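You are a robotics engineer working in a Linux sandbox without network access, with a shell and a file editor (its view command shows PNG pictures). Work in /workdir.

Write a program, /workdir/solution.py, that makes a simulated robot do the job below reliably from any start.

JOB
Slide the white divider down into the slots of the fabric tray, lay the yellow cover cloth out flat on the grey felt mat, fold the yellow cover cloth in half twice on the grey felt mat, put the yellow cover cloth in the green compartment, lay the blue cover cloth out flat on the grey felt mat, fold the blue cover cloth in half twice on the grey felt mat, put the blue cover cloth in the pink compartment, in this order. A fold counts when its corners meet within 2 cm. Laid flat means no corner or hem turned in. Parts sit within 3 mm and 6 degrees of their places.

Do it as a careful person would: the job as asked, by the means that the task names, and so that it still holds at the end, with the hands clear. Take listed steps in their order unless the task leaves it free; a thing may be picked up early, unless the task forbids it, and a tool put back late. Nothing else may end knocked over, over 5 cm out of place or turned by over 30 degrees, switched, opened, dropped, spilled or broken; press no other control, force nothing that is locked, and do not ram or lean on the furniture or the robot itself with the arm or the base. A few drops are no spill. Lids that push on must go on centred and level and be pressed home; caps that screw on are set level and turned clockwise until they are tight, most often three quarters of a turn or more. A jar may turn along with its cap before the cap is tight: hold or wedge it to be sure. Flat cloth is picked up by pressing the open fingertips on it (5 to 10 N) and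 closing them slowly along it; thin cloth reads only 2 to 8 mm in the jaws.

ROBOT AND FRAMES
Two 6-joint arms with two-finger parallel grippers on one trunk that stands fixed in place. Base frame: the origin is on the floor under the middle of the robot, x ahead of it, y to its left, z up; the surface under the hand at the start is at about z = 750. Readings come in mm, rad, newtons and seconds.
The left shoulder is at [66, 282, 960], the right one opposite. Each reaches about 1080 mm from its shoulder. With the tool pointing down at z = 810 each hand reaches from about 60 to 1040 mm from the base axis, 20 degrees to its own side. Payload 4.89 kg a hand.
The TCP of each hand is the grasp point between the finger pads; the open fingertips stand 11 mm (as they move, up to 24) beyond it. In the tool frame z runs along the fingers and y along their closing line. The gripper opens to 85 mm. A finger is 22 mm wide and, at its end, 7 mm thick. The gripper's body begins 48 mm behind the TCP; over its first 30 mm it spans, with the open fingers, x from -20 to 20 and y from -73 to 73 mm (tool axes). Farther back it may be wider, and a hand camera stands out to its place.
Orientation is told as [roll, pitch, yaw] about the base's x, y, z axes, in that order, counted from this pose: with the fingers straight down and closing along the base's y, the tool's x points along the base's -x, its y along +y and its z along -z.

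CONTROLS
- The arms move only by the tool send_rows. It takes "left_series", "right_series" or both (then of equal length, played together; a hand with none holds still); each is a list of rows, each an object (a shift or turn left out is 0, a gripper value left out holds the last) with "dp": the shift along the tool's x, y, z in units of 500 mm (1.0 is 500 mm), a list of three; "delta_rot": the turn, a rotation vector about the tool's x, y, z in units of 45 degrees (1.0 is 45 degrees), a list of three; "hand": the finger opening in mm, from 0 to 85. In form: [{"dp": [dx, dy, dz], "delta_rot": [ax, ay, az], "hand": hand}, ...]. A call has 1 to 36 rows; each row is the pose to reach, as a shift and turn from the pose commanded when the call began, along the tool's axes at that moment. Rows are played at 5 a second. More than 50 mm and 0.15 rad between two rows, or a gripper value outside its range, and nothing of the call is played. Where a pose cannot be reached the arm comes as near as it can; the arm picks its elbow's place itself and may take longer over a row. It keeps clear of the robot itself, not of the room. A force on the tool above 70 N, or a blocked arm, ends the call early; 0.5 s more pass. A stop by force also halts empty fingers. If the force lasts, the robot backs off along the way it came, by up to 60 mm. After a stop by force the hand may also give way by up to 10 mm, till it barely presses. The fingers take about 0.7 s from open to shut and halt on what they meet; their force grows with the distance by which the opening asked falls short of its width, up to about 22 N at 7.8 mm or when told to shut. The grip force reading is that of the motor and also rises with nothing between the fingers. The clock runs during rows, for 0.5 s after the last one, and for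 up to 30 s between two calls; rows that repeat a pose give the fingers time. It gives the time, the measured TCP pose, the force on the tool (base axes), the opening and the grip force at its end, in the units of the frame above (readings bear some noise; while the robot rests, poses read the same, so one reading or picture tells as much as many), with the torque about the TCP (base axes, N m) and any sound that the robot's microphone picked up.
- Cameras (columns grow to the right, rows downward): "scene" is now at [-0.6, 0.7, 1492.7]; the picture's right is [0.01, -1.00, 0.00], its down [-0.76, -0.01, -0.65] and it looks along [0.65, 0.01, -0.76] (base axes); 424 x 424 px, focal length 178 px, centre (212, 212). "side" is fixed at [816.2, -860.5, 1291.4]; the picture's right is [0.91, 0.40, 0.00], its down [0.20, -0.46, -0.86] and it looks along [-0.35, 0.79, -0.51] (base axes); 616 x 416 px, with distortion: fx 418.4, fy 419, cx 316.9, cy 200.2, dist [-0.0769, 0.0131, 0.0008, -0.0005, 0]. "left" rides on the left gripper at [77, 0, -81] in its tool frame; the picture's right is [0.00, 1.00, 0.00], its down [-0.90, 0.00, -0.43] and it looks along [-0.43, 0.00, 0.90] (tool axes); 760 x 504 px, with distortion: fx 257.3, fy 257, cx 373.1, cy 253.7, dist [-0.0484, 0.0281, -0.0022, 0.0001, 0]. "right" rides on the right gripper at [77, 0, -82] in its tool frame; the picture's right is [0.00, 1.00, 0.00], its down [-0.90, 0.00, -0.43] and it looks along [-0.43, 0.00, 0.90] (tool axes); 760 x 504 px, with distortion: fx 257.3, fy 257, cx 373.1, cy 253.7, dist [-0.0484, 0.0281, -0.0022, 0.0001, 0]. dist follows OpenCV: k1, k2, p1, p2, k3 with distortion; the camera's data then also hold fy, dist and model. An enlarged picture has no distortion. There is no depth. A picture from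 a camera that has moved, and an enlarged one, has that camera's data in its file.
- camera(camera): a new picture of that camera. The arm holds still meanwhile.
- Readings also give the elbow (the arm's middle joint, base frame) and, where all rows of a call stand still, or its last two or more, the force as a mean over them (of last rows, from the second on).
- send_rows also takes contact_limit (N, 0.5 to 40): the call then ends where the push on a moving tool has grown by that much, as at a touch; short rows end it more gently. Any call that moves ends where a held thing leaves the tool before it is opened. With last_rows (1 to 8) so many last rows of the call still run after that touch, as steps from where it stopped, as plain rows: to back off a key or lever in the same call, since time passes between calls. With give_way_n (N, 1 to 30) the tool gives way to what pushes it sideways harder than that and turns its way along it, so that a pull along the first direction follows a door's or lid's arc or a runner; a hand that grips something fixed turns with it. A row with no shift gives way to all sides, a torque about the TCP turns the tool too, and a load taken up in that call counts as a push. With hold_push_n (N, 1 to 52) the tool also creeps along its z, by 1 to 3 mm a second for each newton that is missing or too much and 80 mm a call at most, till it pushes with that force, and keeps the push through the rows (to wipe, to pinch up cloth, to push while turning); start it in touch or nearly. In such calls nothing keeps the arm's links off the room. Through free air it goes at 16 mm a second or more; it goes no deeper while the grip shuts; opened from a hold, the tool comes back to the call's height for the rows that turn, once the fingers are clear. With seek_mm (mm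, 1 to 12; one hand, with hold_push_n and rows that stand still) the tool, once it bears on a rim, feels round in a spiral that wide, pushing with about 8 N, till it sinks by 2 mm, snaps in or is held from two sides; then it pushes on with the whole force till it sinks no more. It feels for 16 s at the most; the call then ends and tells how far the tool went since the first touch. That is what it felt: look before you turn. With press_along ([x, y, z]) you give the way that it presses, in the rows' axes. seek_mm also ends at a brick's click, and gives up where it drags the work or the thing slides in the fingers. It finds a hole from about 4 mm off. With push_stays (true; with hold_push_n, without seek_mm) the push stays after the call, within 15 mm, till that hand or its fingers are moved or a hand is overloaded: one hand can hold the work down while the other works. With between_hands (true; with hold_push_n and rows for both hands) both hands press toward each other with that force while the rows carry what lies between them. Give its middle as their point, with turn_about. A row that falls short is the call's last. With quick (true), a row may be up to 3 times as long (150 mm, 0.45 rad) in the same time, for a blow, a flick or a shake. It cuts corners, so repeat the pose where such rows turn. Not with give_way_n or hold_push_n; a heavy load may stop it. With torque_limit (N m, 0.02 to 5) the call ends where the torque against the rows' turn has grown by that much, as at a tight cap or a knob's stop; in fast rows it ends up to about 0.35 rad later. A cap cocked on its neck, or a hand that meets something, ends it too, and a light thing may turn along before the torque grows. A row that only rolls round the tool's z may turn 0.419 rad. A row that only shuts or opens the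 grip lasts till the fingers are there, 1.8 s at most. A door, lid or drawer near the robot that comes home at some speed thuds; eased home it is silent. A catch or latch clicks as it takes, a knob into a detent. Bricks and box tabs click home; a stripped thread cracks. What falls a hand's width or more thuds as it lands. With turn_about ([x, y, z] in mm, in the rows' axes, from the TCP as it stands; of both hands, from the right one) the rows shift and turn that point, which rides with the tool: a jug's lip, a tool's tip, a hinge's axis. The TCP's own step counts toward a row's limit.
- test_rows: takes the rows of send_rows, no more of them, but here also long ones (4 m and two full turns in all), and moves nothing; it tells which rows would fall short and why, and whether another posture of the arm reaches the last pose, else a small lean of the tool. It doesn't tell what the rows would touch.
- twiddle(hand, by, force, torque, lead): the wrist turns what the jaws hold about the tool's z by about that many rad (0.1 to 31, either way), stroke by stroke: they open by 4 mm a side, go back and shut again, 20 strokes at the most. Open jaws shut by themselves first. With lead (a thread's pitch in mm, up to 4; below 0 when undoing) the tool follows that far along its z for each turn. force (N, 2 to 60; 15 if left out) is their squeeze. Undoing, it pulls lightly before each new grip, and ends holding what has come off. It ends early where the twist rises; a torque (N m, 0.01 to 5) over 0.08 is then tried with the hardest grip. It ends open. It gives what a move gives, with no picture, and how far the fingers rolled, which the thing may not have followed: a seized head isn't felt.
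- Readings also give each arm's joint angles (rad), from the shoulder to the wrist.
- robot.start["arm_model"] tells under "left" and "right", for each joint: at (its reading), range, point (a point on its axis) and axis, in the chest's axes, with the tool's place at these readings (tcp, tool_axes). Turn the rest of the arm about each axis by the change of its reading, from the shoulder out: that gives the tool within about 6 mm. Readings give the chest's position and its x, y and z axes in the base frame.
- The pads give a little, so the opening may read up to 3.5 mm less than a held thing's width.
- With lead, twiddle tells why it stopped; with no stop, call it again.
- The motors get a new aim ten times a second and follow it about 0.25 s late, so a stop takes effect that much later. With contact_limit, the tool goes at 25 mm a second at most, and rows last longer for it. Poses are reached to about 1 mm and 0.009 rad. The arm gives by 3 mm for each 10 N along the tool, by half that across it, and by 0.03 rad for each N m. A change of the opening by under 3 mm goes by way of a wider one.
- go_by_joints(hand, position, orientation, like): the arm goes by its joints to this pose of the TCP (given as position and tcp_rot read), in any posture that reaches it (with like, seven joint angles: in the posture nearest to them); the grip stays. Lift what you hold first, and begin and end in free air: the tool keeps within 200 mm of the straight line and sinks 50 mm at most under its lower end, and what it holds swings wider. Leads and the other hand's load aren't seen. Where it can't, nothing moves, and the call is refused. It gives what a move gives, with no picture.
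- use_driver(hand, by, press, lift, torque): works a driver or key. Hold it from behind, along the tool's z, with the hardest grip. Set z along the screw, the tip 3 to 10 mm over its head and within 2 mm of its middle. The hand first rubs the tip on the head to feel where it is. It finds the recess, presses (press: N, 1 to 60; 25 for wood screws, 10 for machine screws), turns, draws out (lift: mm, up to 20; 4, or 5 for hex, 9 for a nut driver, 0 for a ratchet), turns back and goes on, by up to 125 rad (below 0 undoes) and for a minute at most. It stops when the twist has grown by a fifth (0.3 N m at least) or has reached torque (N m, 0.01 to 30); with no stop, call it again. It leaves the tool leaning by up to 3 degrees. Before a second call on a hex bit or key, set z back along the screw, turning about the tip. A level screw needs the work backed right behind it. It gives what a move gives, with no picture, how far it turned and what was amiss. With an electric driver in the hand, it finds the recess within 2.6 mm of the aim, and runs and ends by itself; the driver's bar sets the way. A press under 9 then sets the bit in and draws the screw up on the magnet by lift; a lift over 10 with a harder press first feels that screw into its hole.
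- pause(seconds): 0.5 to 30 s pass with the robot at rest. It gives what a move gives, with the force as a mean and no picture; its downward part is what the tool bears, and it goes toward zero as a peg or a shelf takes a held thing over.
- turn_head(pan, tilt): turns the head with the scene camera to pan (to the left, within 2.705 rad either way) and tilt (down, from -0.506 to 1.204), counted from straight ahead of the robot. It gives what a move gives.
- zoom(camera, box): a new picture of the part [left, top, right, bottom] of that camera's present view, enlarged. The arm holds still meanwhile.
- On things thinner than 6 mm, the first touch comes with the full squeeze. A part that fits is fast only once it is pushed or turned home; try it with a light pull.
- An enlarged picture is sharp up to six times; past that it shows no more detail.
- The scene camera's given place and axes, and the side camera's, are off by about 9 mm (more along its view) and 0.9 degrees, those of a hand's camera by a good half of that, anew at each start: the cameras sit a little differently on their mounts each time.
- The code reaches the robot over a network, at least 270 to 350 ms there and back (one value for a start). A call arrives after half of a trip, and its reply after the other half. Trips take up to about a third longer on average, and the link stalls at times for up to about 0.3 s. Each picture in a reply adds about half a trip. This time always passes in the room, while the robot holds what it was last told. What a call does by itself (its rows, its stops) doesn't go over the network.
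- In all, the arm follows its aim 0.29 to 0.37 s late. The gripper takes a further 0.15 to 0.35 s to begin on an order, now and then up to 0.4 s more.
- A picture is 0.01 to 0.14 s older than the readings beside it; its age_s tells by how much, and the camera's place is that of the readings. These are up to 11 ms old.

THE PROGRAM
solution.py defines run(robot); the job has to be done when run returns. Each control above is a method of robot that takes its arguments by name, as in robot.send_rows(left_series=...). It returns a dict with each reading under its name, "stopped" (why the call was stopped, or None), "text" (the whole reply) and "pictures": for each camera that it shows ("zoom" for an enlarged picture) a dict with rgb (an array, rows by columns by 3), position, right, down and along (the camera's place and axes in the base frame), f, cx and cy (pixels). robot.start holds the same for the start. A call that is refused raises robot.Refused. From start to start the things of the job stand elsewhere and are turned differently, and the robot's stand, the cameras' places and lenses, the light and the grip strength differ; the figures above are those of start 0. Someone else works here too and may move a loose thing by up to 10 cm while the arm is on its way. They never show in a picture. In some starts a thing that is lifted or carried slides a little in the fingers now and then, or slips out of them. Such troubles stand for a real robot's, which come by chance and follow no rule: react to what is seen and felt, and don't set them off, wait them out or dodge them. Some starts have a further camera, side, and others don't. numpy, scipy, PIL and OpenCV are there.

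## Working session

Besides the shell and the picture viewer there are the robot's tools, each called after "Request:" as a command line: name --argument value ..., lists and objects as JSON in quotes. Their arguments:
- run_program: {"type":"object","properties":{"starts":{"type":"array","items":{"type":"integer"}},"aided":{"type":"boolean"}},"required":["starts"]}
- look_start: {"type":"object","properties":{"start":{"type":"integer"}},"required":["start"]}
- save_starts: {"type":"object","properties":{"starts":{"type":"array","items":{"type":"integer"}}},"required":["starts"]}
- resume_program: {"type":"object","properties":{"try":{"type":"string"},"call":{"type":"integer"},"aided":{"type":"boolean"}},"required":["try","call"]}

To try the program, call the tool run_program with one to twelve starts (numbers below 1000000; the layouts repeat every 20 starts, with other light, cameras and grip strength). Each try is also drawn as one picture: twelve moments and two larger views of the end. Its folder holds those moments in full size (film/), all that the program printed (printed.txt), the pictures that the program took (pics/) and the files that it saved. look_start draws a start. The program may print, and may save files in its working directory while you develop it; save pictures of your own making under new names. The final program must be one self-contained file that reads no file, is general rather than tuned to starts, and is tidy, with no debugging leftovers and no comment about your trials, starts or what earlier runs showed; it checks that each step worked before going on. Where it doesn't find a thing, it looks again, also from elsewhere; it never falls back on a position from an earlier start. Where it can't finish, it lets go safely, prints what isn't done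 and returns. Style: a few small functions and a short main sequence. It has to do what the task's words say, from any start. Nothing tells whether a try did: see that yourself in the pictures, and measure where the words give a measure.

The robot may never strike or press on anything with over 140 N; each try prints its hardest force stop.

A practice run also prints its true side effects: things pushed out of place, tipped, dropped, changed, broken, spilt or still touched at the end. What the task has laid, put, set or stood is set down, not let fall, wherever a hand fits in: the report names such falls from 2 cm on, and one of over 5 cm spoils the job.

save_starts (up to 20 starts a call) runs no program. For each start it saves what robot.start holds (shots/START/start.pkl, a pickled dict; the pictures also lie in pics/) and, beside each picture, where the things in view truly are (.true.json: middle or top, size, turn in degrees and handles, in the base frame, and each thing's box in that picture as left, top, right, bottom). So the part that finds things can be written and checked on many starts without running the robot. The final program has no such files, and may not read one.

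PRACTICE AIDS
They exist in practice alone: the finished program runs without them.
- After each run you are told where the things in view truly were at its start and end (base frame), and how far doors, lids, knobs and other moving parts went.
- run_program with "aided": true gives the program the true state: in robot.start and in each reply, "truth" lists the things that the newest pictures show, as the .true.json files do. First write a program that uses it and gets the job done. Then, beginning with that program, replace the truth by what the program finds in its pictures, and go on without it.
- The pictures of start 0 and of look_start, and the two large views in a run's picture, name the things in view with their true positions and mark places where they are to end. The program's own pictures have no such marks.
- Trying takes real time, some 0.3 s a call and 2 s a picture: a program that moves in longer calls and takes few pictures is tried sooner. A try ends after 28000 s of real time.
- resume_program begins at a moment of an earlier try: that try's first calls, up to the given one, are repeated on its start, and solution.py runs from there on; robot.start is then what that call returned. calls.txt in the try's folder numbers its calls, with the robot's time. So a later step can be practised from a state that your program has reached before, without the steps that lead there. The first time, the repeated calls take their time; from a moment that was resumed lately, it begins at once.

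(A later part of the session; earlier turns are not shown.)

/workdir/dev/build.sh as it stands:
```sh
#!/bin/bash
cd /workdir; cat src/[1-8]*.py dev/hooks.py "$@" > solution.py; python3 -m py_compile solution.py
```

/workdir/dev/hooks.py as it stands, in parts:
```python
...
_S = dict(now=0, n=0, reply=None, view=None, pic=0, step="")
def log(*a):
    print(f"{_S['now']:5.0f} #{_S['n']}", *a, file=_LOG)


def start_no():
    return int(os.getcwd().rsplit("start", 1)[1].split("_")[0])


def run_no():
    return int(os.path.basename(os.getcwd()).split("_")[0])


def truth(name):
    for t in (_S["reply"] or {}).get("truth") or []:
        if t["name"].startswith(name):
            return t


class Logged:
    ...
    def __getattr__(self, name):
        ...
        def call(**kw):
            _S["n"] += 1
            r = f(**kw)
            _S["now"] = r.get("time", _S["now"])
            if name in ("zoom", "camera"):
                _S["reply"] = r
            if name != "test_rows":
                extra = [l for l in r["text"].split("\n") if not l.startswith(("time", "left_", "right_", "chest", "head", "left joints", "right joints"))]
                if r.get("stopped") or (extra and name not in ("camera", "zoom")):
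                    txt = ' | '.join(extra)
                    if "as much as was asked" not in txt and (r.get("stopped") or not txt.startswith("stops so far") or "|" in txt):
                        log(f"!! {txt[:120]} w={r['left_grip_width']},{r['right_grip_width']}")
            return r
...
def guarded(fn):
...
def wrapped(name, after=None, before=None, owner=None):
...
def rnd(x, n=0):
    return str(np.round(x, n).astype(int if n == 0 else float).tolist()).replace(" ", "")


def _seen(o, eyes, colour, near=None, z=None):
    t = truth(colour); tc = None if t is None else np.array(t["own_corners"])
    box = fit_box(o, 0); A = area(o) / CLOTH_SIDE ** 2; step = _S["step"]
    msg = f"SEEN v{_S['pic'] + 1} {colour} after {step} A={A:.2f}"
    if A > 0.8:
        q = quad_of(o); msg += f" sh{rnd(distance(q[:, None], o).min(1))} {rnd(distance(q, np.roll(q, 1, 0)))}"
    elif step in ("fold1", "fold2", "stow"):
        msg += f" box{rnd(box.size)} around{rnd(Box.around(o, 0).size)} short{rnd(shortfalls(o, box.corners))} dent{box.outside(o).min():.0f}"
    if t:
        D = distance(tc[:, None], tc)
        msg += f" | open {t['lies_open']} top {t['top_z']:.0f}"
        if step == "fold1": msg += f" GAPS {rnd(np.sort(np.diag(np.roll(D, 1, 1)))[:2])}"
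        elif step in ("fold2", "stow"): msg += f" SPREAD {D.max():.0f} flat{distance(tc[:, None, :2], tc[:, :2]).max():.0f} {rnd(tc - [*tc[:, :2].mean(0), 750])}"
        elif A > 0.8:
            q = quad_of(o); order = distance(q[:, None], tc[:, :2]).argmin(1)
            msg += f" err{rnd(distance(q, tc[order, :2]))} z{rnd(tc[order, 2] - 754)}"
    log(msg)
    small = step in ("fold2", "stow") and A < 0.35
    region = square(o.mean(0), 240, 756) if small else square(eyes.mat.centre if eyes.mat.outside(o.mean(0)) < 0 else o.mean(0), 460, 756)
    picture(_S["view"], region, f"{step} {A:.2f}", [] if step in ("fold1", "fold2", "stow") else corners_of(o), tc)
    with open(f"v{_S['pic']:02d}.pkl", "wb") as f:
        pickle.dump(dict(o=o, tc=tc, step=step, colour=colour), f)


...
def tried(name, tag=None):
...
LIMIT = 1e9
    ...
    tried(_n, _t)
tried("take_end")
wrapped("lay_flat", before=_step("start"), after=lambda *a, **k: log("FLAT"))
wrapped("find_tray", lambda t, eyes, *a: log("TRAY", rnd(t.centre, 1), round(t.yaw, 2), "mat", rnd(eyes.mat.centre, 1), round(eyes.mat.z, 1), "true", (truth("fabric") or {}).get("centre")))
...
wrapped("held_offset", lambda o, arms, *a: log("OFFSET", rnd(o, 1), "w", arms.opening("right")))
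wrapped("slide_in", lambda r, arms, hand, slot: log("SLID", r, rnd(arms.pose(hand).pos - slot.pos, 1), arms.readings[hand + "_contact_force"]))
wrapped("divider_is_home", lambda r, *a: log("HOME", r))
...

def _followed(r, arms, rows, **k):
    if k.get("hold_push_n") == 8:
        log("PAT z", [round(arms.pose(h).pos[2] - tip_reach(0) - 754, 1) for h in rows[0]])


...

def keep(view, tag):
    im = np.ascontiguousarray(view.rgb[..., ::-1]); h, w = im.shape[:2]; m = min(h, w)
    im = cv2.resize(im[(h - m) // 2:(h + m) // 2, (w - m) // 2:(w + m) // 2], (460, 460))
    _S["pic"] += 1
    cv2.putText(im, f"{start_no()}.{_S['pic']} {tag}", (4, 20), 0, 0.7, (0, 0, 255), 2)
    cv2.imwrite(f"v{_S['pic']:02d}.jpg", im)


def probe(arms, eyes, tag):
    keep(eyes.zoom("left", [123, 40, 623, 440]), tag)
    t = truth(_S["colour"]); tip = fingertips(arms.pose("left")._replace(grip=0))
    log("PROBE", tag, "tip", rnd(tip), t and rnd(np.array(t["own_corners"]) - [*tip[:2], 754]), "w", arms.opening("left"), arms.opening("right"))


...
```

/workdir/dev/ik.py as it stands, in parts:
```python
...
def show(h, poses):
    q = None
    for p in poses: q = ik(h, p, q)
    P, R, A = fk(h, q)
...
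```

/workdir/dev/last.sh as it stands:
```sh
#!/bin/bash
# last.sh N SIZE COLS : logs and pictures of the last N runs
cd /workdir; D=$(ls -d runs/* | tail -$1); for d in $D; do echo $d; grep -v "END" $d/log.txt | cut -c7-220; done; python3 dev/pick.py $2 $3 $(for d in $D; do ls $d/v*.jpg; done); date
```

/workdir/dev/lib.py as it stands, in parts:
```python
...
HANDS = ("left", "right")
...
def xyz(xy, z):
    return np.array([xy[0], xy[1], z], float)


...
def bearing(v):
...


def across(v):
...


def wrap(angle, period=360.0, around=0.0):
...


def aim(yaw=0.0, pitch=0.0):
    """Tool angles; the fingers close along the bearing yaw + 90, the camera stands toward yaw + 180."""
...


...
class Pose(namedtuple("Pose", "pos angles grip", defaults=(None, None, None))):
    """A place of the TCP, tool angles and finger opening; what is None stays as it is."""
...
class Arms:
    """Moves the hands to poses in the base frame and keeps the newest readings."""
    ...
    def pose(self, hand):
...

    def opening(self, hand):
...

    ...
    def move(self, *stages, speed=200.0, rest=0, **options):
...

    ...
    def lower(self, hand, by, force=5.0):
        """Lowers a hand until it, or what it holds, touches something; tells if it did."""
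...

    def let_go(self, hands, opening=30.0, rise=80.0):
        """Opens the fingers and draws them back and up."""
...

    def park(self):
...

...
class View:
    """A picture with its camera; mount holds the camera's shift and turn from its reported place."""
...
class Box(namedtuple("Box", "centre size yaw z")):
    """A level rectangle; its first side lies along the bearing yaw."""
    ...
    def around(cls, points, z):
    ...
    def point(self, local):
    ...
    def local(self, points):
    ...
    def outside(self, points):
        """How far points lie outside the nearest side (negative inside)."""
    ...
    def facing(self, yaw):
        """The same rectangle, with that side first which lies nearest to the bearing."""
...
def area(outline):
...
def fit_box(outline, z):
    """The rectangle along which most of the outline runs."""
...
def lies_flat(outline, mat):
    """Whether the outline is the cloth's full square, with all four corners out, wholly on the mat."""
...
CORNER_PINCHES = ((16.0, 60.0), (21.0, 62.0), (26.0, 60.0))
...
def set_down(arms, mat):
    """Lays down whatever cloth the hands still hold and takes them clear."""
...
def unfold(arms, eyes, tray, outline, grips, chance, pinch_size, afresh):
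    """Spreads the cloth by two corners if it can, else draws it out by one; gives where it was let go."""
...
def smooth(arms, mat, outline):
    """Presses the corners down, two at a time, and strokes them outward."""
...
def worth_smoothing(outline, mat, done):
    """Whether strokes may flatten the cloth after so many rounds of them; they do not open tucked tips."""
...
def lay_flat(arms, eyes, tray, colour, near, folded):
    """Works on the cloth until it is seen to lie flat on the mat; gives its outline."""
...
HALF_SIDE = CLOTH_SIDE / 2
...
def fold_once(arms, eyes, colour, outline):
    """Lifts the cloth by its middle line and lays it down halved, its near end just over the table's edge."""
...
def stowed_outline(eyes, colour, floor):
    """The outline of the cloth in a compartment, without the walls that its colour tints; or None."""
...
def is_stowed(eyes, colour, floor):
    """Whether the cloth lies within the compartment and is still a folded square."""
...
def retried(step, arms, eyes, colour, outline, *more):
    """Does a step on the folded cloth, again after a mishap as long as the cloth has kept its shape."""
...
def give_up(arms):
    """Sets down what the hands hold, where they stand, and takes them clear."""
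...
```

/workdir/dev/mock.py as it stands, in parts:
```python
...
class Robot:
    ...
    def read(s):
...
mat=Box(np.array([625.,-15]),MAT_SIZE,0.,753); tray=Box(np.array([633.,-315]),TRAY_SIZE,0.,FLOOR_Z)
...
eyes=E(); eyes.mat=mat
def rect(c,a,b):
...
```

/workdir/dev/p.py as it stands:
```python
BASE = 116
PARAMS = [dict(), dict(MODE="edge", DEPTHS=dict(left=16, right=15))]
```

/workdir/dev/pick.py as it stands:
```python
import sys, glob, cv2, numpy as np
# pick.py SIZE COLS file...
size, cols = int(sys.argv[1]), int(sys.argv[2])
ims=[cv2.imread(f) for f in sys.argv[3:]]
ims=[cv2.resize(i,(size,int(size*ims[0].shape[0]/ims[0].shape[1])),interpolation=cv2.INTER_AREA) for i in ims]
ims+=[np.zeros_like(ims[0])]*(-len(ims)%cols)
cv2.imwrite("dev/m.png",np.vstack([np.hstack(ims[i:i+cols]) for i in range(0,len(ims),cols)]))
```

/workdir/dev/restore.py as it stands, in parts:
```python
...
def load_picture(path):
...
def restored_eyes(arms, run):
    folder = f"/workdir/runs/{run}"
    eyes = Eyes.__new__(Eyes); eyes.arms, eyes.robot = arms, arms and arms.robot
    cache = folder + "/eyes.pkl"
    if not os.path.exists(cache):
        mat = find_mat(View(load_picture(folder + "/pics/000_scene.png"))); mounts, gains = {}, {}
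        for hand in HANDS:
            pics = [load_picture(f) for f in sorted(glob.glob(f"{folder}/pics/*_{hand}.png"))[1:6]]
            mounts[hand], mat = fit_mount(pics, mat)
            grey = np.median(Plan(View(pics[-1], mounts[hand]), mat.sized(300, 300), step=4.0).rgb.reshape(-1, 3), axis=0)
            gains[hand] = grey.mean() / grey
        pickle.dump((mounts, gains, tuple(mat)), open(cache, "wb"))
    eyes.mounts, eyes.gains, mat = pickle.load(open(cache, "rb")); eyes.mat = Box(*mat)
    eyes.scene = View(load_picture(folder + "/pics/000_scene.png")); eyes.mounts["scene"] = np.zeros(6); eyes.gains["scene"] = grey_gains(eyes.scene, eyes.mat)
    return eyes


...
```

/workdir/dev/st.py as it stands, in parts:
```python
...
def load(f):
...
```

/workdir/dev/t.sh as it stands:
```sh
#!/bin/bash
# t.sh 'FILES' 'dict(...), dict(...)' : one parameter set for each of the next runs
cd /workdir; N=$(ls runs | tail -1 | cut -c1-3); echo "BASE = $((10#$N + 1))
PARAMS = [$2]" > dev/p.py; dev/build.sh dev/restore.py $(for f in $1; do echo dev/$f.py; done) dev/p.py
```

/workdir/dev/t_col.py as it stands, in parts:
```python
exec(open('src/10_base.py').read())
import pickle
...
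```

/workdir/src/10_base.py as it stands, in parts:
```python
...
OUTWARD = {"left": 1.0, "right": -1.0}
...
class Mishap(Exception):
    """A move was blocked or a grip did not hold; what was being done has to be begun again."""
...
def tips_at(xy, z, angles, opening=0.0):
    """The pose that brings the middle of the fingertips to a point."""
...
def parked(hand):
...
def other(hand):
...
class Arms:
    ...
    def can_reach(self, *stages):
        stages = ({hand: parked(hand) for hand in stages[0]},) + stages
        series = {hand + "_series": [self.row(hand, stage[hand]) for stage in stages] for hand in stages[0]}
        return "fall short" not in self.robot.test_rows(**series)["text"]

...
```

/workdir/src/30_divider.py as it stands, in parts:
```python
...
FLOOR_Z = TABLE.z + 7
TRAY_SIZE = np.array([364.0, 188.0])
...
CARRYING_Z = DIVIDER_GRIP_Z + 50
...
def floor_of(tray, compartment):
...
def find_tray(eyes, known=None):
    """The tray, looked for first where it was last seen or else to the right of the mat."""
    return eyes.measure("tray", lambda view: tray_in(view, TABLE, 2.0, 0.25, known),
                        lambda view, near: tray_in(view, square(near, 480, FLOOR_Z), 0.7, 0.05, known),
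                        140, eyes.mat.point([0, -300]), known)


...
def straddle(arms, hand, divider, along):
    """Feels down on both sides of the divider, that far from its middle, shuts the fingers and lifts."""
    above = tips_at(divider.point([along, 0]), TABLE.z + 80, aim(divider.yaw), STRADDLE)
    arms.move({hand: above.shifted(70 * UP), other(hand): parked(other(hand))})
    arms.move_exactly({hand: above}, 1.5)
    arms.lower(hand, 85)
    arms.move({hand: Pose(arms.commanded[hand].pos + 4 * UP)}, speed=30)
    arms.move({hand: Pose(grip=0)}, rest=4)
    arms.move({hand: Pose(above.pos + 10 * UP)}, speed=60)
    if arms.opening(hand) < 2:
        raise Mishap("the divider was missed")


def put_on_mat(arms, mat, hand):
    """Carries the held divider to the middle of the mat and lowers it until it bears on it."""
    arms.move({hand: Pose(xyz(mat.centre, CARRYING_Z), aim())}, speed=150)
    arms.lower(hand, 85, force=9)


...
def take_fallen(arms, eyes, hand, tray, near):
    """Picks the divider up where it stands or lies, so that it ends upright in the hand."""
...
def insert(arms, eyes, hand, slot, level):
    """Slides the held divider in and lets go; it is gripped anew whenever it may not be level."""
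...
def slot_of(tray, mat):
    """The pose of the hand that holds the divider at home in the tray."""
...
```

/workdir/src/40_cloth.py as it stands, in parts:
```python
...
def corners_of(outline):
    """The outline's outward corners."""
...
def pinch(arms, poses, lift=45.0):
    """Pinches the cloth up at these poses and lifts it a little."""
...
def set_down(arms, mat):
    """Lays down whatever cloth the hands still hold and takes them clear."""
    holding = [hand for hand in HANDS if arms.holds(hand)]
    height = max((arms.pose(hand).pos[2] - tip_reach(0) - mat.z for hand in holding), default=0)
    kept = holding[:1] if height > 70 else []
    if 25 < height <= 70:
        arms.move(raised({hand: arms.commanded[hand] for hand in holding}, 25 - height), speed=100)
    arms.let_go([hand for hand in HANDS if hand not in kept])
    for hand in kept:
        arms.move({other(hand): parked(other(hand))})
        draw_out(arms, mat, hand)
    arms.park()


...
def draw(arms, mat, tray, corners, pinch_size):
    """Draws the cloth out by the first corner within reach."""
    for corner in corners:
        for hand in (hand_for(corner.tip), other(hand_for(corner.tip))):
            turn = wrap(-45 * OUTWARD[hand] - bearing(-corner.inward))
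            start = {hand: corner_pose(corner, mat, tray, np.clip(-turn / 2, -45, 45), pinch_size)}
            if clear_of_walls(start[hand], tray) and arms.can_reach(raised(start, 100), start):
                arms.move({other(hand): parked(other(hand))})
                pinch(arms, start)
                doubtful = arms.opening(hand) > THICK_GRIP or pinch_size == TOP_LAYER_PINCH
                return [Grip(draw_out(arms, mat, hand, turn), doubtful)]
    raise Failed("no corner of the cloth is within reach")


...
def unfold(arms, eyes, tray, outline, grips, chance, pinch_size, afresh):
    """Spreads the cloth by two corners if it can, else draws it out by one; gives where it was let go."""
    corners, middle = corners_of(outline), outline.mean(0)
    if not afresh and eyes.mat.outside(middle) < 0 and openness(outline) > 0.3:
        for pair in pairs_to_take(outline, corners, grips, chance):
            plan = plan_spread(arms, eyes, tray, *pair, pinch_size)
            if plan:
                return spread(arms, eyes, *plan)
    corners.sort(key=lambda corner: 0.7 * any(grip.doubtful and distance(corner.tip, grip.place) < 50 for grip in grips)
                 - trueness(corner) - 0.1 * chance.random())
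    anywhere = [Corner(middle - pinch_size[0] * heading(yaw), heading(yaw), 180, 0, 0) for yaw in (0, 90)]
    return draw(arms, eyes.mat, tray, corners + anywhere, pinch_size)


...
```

```bash
cd /workdir; python3 - <<'EOF'
def sub(path, old, new):
    s = open(path).read(); assert s.count(old) == 1, (path, old[:60], s.count(old)); open(path, 'w').write(s.replace(old, new))
D='src/30_divider.py'
sub(D, "    arms.lower(hand, 85)\n", "    arms.lower(hand, 85 if divider.size[1] > 15 else 50)\n")
sub(D, '''    arms.move({hand: Pose(xyz(mat.centre, CARRYING_Z), aim())}, speed=150)
''', '''    now = arms.commanded[hand].pos
    arms.move({hand: Pose(xyz(now, max(now[2], CARRYING_Z)))}, {hand: Pose(xyz(mat.centre, CARRYING_Z), aim())}, speed=150)
''')
H='dev/hooks.py'
sub(H, 'tried("take_end")\n', 'tried("take_corners"); tried("clamp"); tried("straddle"); tried("hand_over"); tried("insert"); tried("take_from_stand")\n')
sub(H, 'lambda r, arms, hand, slot: log("SLID"', 'lambda r, arms, hand, slot, aside: log("SLID"')
s=open(H).read()
s=s[:s.index('def _followed')]+s[s.index('def keep(view'):s.index('def probe(')]+'''
def _divider(d, eyes, near):
    t = truth("white") or {}
    log("DIVIDER", rnd(d.centre, 1), round(d.yaw, 1), rnd(d.size, 1), "true", {k: t.get(k) for k in ("centre", "yaw", "size")})
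    keep(_S["view"], "divider")


def _stowed(o, eyes, colour, floor):
    if o is None:
        return log("STOWED none")
    _S["step"] = "stow"; _seen(o, eyes, colour)
    log("STOWED out", round(floor.outside(o).max()), "centre", rnd(floor.facing(0).local(o.mean(0))))


def _plan(r, arms, eyes, tray, left, right, size):
    if r is None and abs(wrap(90 - bearing(left.tip - right.tip))) < 105:
        log("NOPLAN", rnd(left.tip), rnd(right.tip), _S.pop("test", "hands/walls")[:160].replace("\\n", "|"))
    elif r:
        log("PAIR", rnd(left.tip), rnd(right.tip), "turn", round(wrap(90 - bearing(left.tip - right.tip))), "over" if across(left.tip - right.tip) @ (_S["mid"] - left.tip) < 0 else "keep")
    _S.pop("test", None)


wrapped("find_divider", _divider)
wrapped("stowed_outline", _stowed)
wrapped("plan_spread", _plan)
wrapped("straddle", lambda r, arms, hand, d, along: log("STRADDLE", hand, along, "w", arms.opening(hand)))
wrapped("hand_over", lambda r, arms, hand, d: log("HANDED w", arms.opening(hand)))
wrapped("put_on_mat", lambda r, arms, mat, hand: log("ONMAT z", round(arms.pose(hand).pos[2], 1), "w", arms.opening(hand)))
wrapped("clamp", lambda r, arms, places, yaw: log("CLAMP w", arms.opening("left"), arms.opening("right"), "yaw", round(yaw, 1)))
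wrapped("find_cloth", lambda o, *a, **k: _S.update(mid=o.mean(0)), before=lambda eyes, colour, *a: _S.update(colour=colour))
wrapped("corner_below", lambda c, eyes, colour, near, way: log("BELOW", rnd(c - near)))
wrapped("fold_again", before=lambda arms, eyes, colour, o: log("OVERHANG", round(eyes.brink - fit_box(o, 0).facing(0).point([-fit_box(o, 0).facing(0).size[0] / 2, 0])[0])))
'''
s=s.replace('''            if name != "test_rows":''','''            if name == "test_rows":
                _S["test"] = r["text"]
            else:''')
s=s.replace('''    elif step in ("fold1", "fold2", "stow"):
        msg''','''    elif step in ("fold1", "fold2", "stow"):
        msg''').replace('''        if step == "fold1": msg += f" GAPS {rnd(np.sort(np.diag(np.roll(D, 1, 1)))[:2])}"''','''        if step == "fold1":
            loc = np.c_[box.facing(0).local(tc[:, :2]), tc[:, 2] - 754]
            msg += f" GAPS {rnd(np.sort(np.diag(np.roll(D, 1, 1)))[:2])} {rnd(loc[np.argsort(loc[:, 0])])}"''')
open(H,'w').write(s)
R='dev/restore.py'
s=open(R).read()
i=s.index('    eyes.scene = View'); j=s.index('    return eyes')
s=s[:i]+'    eyes.brink = 405.5\n'+s[j:]
open(R,'w').write(s)

M='dev/mock.py'
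s=open(M).read()
s=s[:s.index('outs=[')]+'''eyes.brink=405.
outs=[pickle.load(open(f,'rb')) for f in sorted(glob.glob('runs/093_start3[14]/v*.pkl'))[:60]]
print(len(outs))
ch=np.random.default_rng(0); grips=[]
for d in outs:
    o=d['o']; arms.park(); arms.let_go(HANDS)
    lies_flat(o,mat)
    if worth_smoothing(o,mat,0): smooth(arms,mat,o)
    else: t=arms.robot.t; grips=unfold(arms,eyes,tray,o,grips,ch,CORNER_PINCHES[0],False)
print('spread',arms.robot.t-t)
seq=[rect([528,-20],277,139),rect([596,-20],140,141),rect([723,-315],140,141)]
lib.find_cloth=lambda *a,**k: seq.pop(0)
lib.stowed_outline=lambda *a,**k: seq.pop(0)
lib.corner_below=lambda e,c,near,way: near
t=arms.robot.t
o=fold_once(arms,eyes,'yellow',rect([625,-15],277,277)); print(arms.robot.t-t)
o=retried(fold_again,arms,eyes,'yellow',o); print(arms.robot.t-t)
retried(stow,arms,eyes,'yellow',o,floor_of(tray,'green')); print(arms.robot.t-t)
arms.move({h:Pose(grip=0) for h in HANDS}); set_down(arms,mat); give_up(arms)
ds=[Box(np.array([620.,-290]),np.array([174.,46]),80.,765),Box(np.array([625.,-15]),np.array([174.,46]),2.,765)]
lib.find_divider=lambda *a: ds.pop(0)
Arms.holds=lambda s,h: False
take_fallen(arms,eyes,'right',tray,tray.centre); lib.held_offset=lambda *a: np.zeros(2)
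insert(arms,eyes,'right',slot_of(tray,mat),False)
print('ok')
'''
open(M,'w').write(s)
EOF
cat src/*.py > dev/lib.py; python3 dev/mock.py
cat > dev/k1.py <<'EOF'

@guarded
def run(robot):
    P = PARAMS[run_no() - BASE]; log("PARAMS", P); globals().update(P)
    arms = Arms(robot); eyes = restored_eyes(arms, f"093_start{start_no()}"); colour = _S["colour"] = "yellow"
    tray = Box(np.array([633.4, -314.8]), TRAY_SIZE, 0.2, FLOOR_Z)
    globals().update(LIMIT=robot.start["time"] + P["secs"])
    with suppress(Failed):
        lay_flat(arms, eyes, tray, colour, eyes.mat.centre, False)
EOF
grep -n "SEEN v[4-6] " runs/093_start31/log.txt | cut -c1-170; sed -n 98,101p runs/093_start31/calls.txt; dev/t.sh k1 'dict(secs=90)'
cat > dev/t_stow.py <<'EOF'
import sys; sys.path.insert(0,'dev')
from lib import *
import glob, json, pickle, os
exec(open('dev/restore.py').read().split('def snap')[0])
e=restored_eyes(None,'093_start29'); tray = Box(np.array([633.4, -314.8]), TRAY_SIZE, 0.2, FLOOR_Z); ims=[]
for r in ('104','116','117'):
    f=sorted(glob.glob(f'runs/{r}_start29/pics/*_zoom.png'))[-1]
    v=View(load_picture(f),e.mounts['right'],e.gains['right']); e.look=lambda *a: v; fl=floor_of(tray,'green')
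    o=stowed_outline(e,'yellow',fl); print(r,Box.around(o,0).size,fl.outside(o).max(),area(o)/HALF_SIDE**2,is_stowed(e,'yellow',fl))
EOF
python3 dev/t_stow.py
```

```text
60
spread 29.199999999999818
26.59999999999991
52.5
95.60000000000036
ok
15:  222 #90 SEEN v4 yellow after spread A=0.81 sh[7,6,3,7] [245,242,245,264] | open 0.82 top 783 err[18,13,4,7] z[9,1,1,1]
16:  250 #100 SEEN v5 yellow after iron A=0.96 sh[1,14,1,3] [278,276,270,267] | open 0.98 top 768 err[1,25,1,2] z[1,1,1,1]
17:  282 #112 SEEN v6 yellow after iron A=0.98 sh[14,2,2,0] [272,273,276,277] | open 0.99 top 763 err[27,0,0,2] z[1,1,1,1]
98 245.9 s send_rows
99 249.8 s send_rows
100 250.2 s zoom
101 255.4 s send_rows
104 [149.00009155 139.00001526] -3.9999999999999716 0.9082354781128283 True
116 [137.99362183 136.91966248] 4.000000000000043 0.8778427973797261 True
117 [142.54458618 140.75038147] 1.0000000000000568 0.9315382710594327 True
```

Request:
resume_program --try "093_start31" --call 100 --aided true

```text
start 31: the program ran to its end; ended at 320 s after 28 calls; force stops 0; side effects: none; picture: runs/118_start31/film.png
truly, at the start (base frame, mm): white divider middle [610.0, -517.0, 779.0], turned 8.0 degrees; yellow cover cloth middle [556.0, 307.0, 767.0], its own corners [[517.0, 301.0, 752.0], [540.0, 397.0, 751.0], [505.0, 247.0, 774.0], [600.0, 181.0, 751.0]], 27% lying open; grey felt mat top [625.0, -15.0, 754.0], turned -90.0 degrees; green compartment top [723.0, -315.0, 757.0], turned -90.0 degrees; blue cover cloth middle [750.0, 308.0, 766.0], its own corners [[645.0, 335.0, 751.0], [712.0, 268.0, 751.0], [785.0, 182.0, 751.0], [804.0, 389.0, 751.0]], 35% lying open; pink compartment top [544.0, -315.0, 757.0], turned -90.0 degrees; fabric tray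 middle [633.0, -315.0, 770.0], turned -90.0 degrees
truly, at the end (base frame, mm): white divider middle [634.0, -314.0, 780.0], turned -90.0 degrees; yellow cover cloth middle [634.0, -17.0, 755.0], its own corners [[775.0, 118.0, 757.0], [499.0, 122.0, 755.0], [494.0, -154.0, 755.0], [771.0, -160.0, 755.0]], 100% lying open; grey felt mat top [625.0, -15.0, 754.0], turned -90.0 degrees; green compartment top [723.0, -314.0, 757.0], turned -90.0 degrees; blue cover cloth middle [750.0, 308.0, 766.0], its own corners [[645.0, 335.0, 751.0], [712.0, 268.0, 751.0], [785.0, 182.0, 751.0], [804.0, 389.0, 751.0]], 35% lying open; pink compartment top [544.0, -315.0, 757.0], turned -90.0 degrees; fabric tray middle [634.0, -314.0, 770.0], turned -90.0 degrees
truly, parts that move: light switch rocker turns from -7 (shut) to 7 (open) degrees: 7 at the start, 7 to 7 on the way, 7 at the end
```

```bash
cd /workdir; dev/last.sh 1 460 4
```

```text
runs/118_start31
#0 PARAMS {'secs': 90}
#2 SEEN v1 yellow after start A=0.96 sh[1,14,1,2] [277,277,270,267] | open 0.98 top 768 err[1,26,1,2] z[1,1,1,1]
#3 NOPLAN [501,-122] [769,-136] right hand would fall short: row 2, 3, 4, 5 (row 2: joint 6 at its end (1 is at the shoulder); short by 85.0 mm and 1.03 rad; another posture of the arm reaches
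#4 PAIR [781,139] [769,-136] turn 3 keep
#10 PINCH spread l[769,129]y40o60 w2.5 g12 r[758,-124]y-47o60 w2.6 g8
#12 STRETCH 253 w 2.5 2.6
#18 SEEN v2 yellow after spread A=0.96 sh[1,7,2,4] [269,277,274,271] | open 0.97 top 765 err[2,6,1,3] z[4,1,1,1]
#28 SEEN v3 yellow after iron A=0.99 sh[2,1,2,1] [276,274,276,279] | open 1.0 top 760 err[2,1,0,2] z[1,1,1,3]
#28 FLAT
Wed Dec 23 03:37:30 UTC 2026
```

View /workdir/dev/m.png

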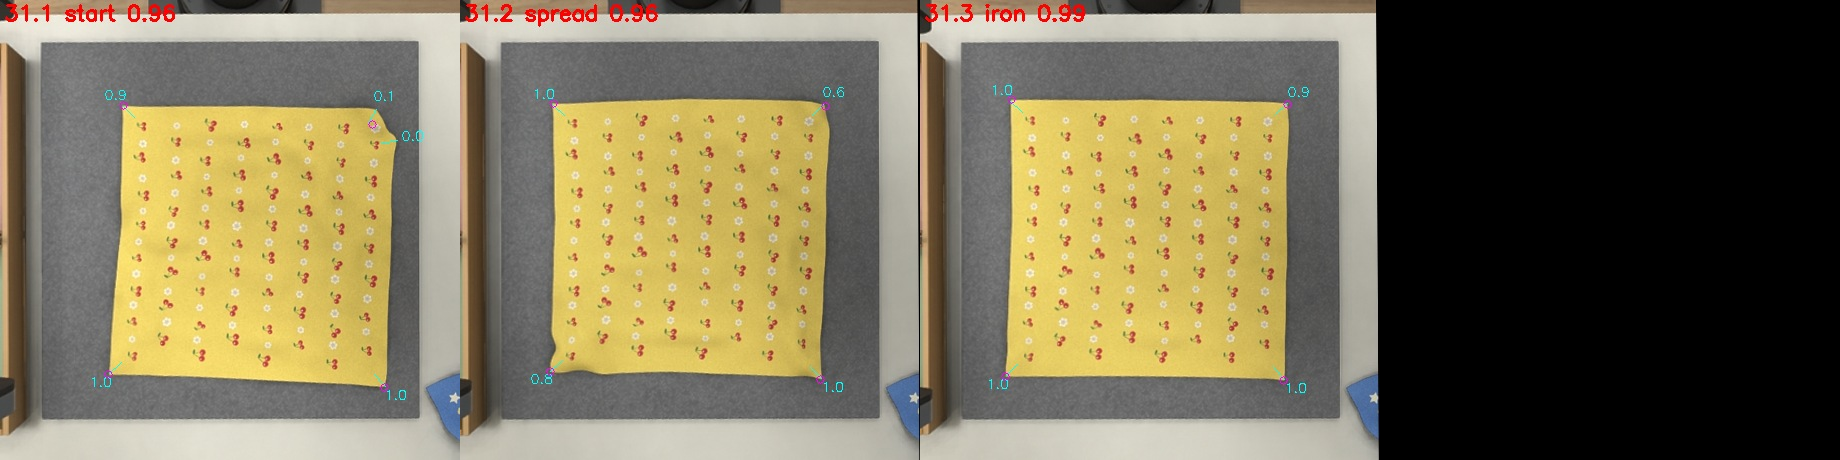

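```bash
cd /workdir; cat > dev/ik4.py <<'EOF'
from ik import *
for h in HANDS:
    print(h, np.round(M[h]['range'],2).tolist())
    for yaw in (-135,-90,0,90,135):
        show(h,[tips_at((769,-136),760,aim(y)) for y in np.linspace(0,yaw,4)])
    for yaw in (-135,135):
        show(h,[tips_at((355,-15+135*OUTWARD[h]),1050,aim(y)) for y in np.linspace(0,yaw,4)])
EOF
cd dev; python3 ik4.py | cut -c1-70
```

```text
left [[-2.97, 2.97], [-1.66, 1.95], [0.0, 0.0], [0.03, 2.86], [-1.15, 
l [ 0.52  1.26 -0.    0.48  1.74  1.57 -1.84] elbow [ 408.  214. 1091.
l [ 0.52  1.26  0.    0.48  1.74  1.57 -1.06] elbow [ 408.  214. 1091.
l [ 0.52  1.26 -0.    0.48  1.74  1.57  0.52] elbow [ 408.  214. 1091.
l [0.52 1.26 0.   0.48 1.74 1.57 2.09] elbow [ 408.  214. 1091.] w1 [ 
l [0.52 1.26 0.   0.48 1.74 1.57 2.87] elbow [ 408.  214. 1091.] w1 [ 
l [ 0.47 -0.21  0.    1.93  1.72  1.57 -1.89] elbow [ -22.  454. 1376.
l [ 0.47 -0.21 -0.    1.93  1.72  1.57  2.83] elbow [ -22.  454. 1376.
right [[-2.97, 2.97], [-1.66, 1.95], [0.0, 0.0], [0.03, 2.86], [-1.15,
r [ 0.2   0.86 -0.    1.28  2.14  1.57  2.56] elbow [ 374. -348. 1238.
r [ 0.2   0.86 -0.    1.28  2.14  1.57  1.78] elbow [ 374. -348. 1238.
r [0.2  0.86 0.   1.28 2.14 1.57 0.2 ] elbow [ 374. -348. 1238.] w1 [ 
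r [ 0.2   0.86 -0.    1.28  2.14  1.57 -1.37] elbow [ 374. -348. 1238.
r [ 0.2   0.86  0.    1.28  2.14  1.57 -2.15] elbow [ 374. -348. 1238.
r [ 0.4  -0.27  0.    1.97  1.71  1.57  2.76] elbow [ -45. -457. 1370.
r [ 0.4  -0.27  0.    1.97  1.71  1.57 -1.96] elbow [ -45. -457. 1370.
```

```bash
cd /workdir; python3 - <<'EOF'
def sub(path, old, new):
    s = open(path).read(); assert s.count(old) == 1, (path, old[:60], s.count(old)); open(path, 'w').write(s.replace(old, new))
sub('src/10_base.py','''        stages = ({hand: parked(hand) for hand in stages[0]},) + stages
''','')
sub('src/40_cloth.py','''    corners, middle = corners_of(outline), outline.mean(0)
    if not afresh''','''    corners, middle = corners_of(outline), outline.mean(0)
    arms.park()
    if not afresh''')
sub('src/40_cloth.py','''                arms.move({other(hand): parked(other(hand))})
                pinch(arms, start)''','''                pinch(arms, start)''')
EOF
cat > dev/b1.py <<'EOF'

LIMIT = 600
if start_no() % 2:
    CLOTHS = dict(reversed(CLOTHS.items()))
if start_no() == 36:
    def _drop(r, arms, eyes, hand, tray):
        if not _S.get("dropped"):
            _S["dropped"] = True
            arms.move({hand: Pose(np.array([780.0 if arms.pose(hand).pos[0] < 630 else 490.0, -490, 835]), np.array([25.0, 0, 15]))})
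            arms.move({hand: Pose(grip=30)}, rest=3); arms.move({hand: Pose(grip=0)}, rest=3)
            raise Mishap("forced drop")
    wrapped("take_from_stand", _drop)
run = guarded(run)
EOF
cat src/*.py > dev/lib.py; python3 dev/mock.py && dev/build.sh dev/b1.py
```

```text
60
spread 28.800000000000182
26.59999999999991
52.5
95.60000000000036
ok
```

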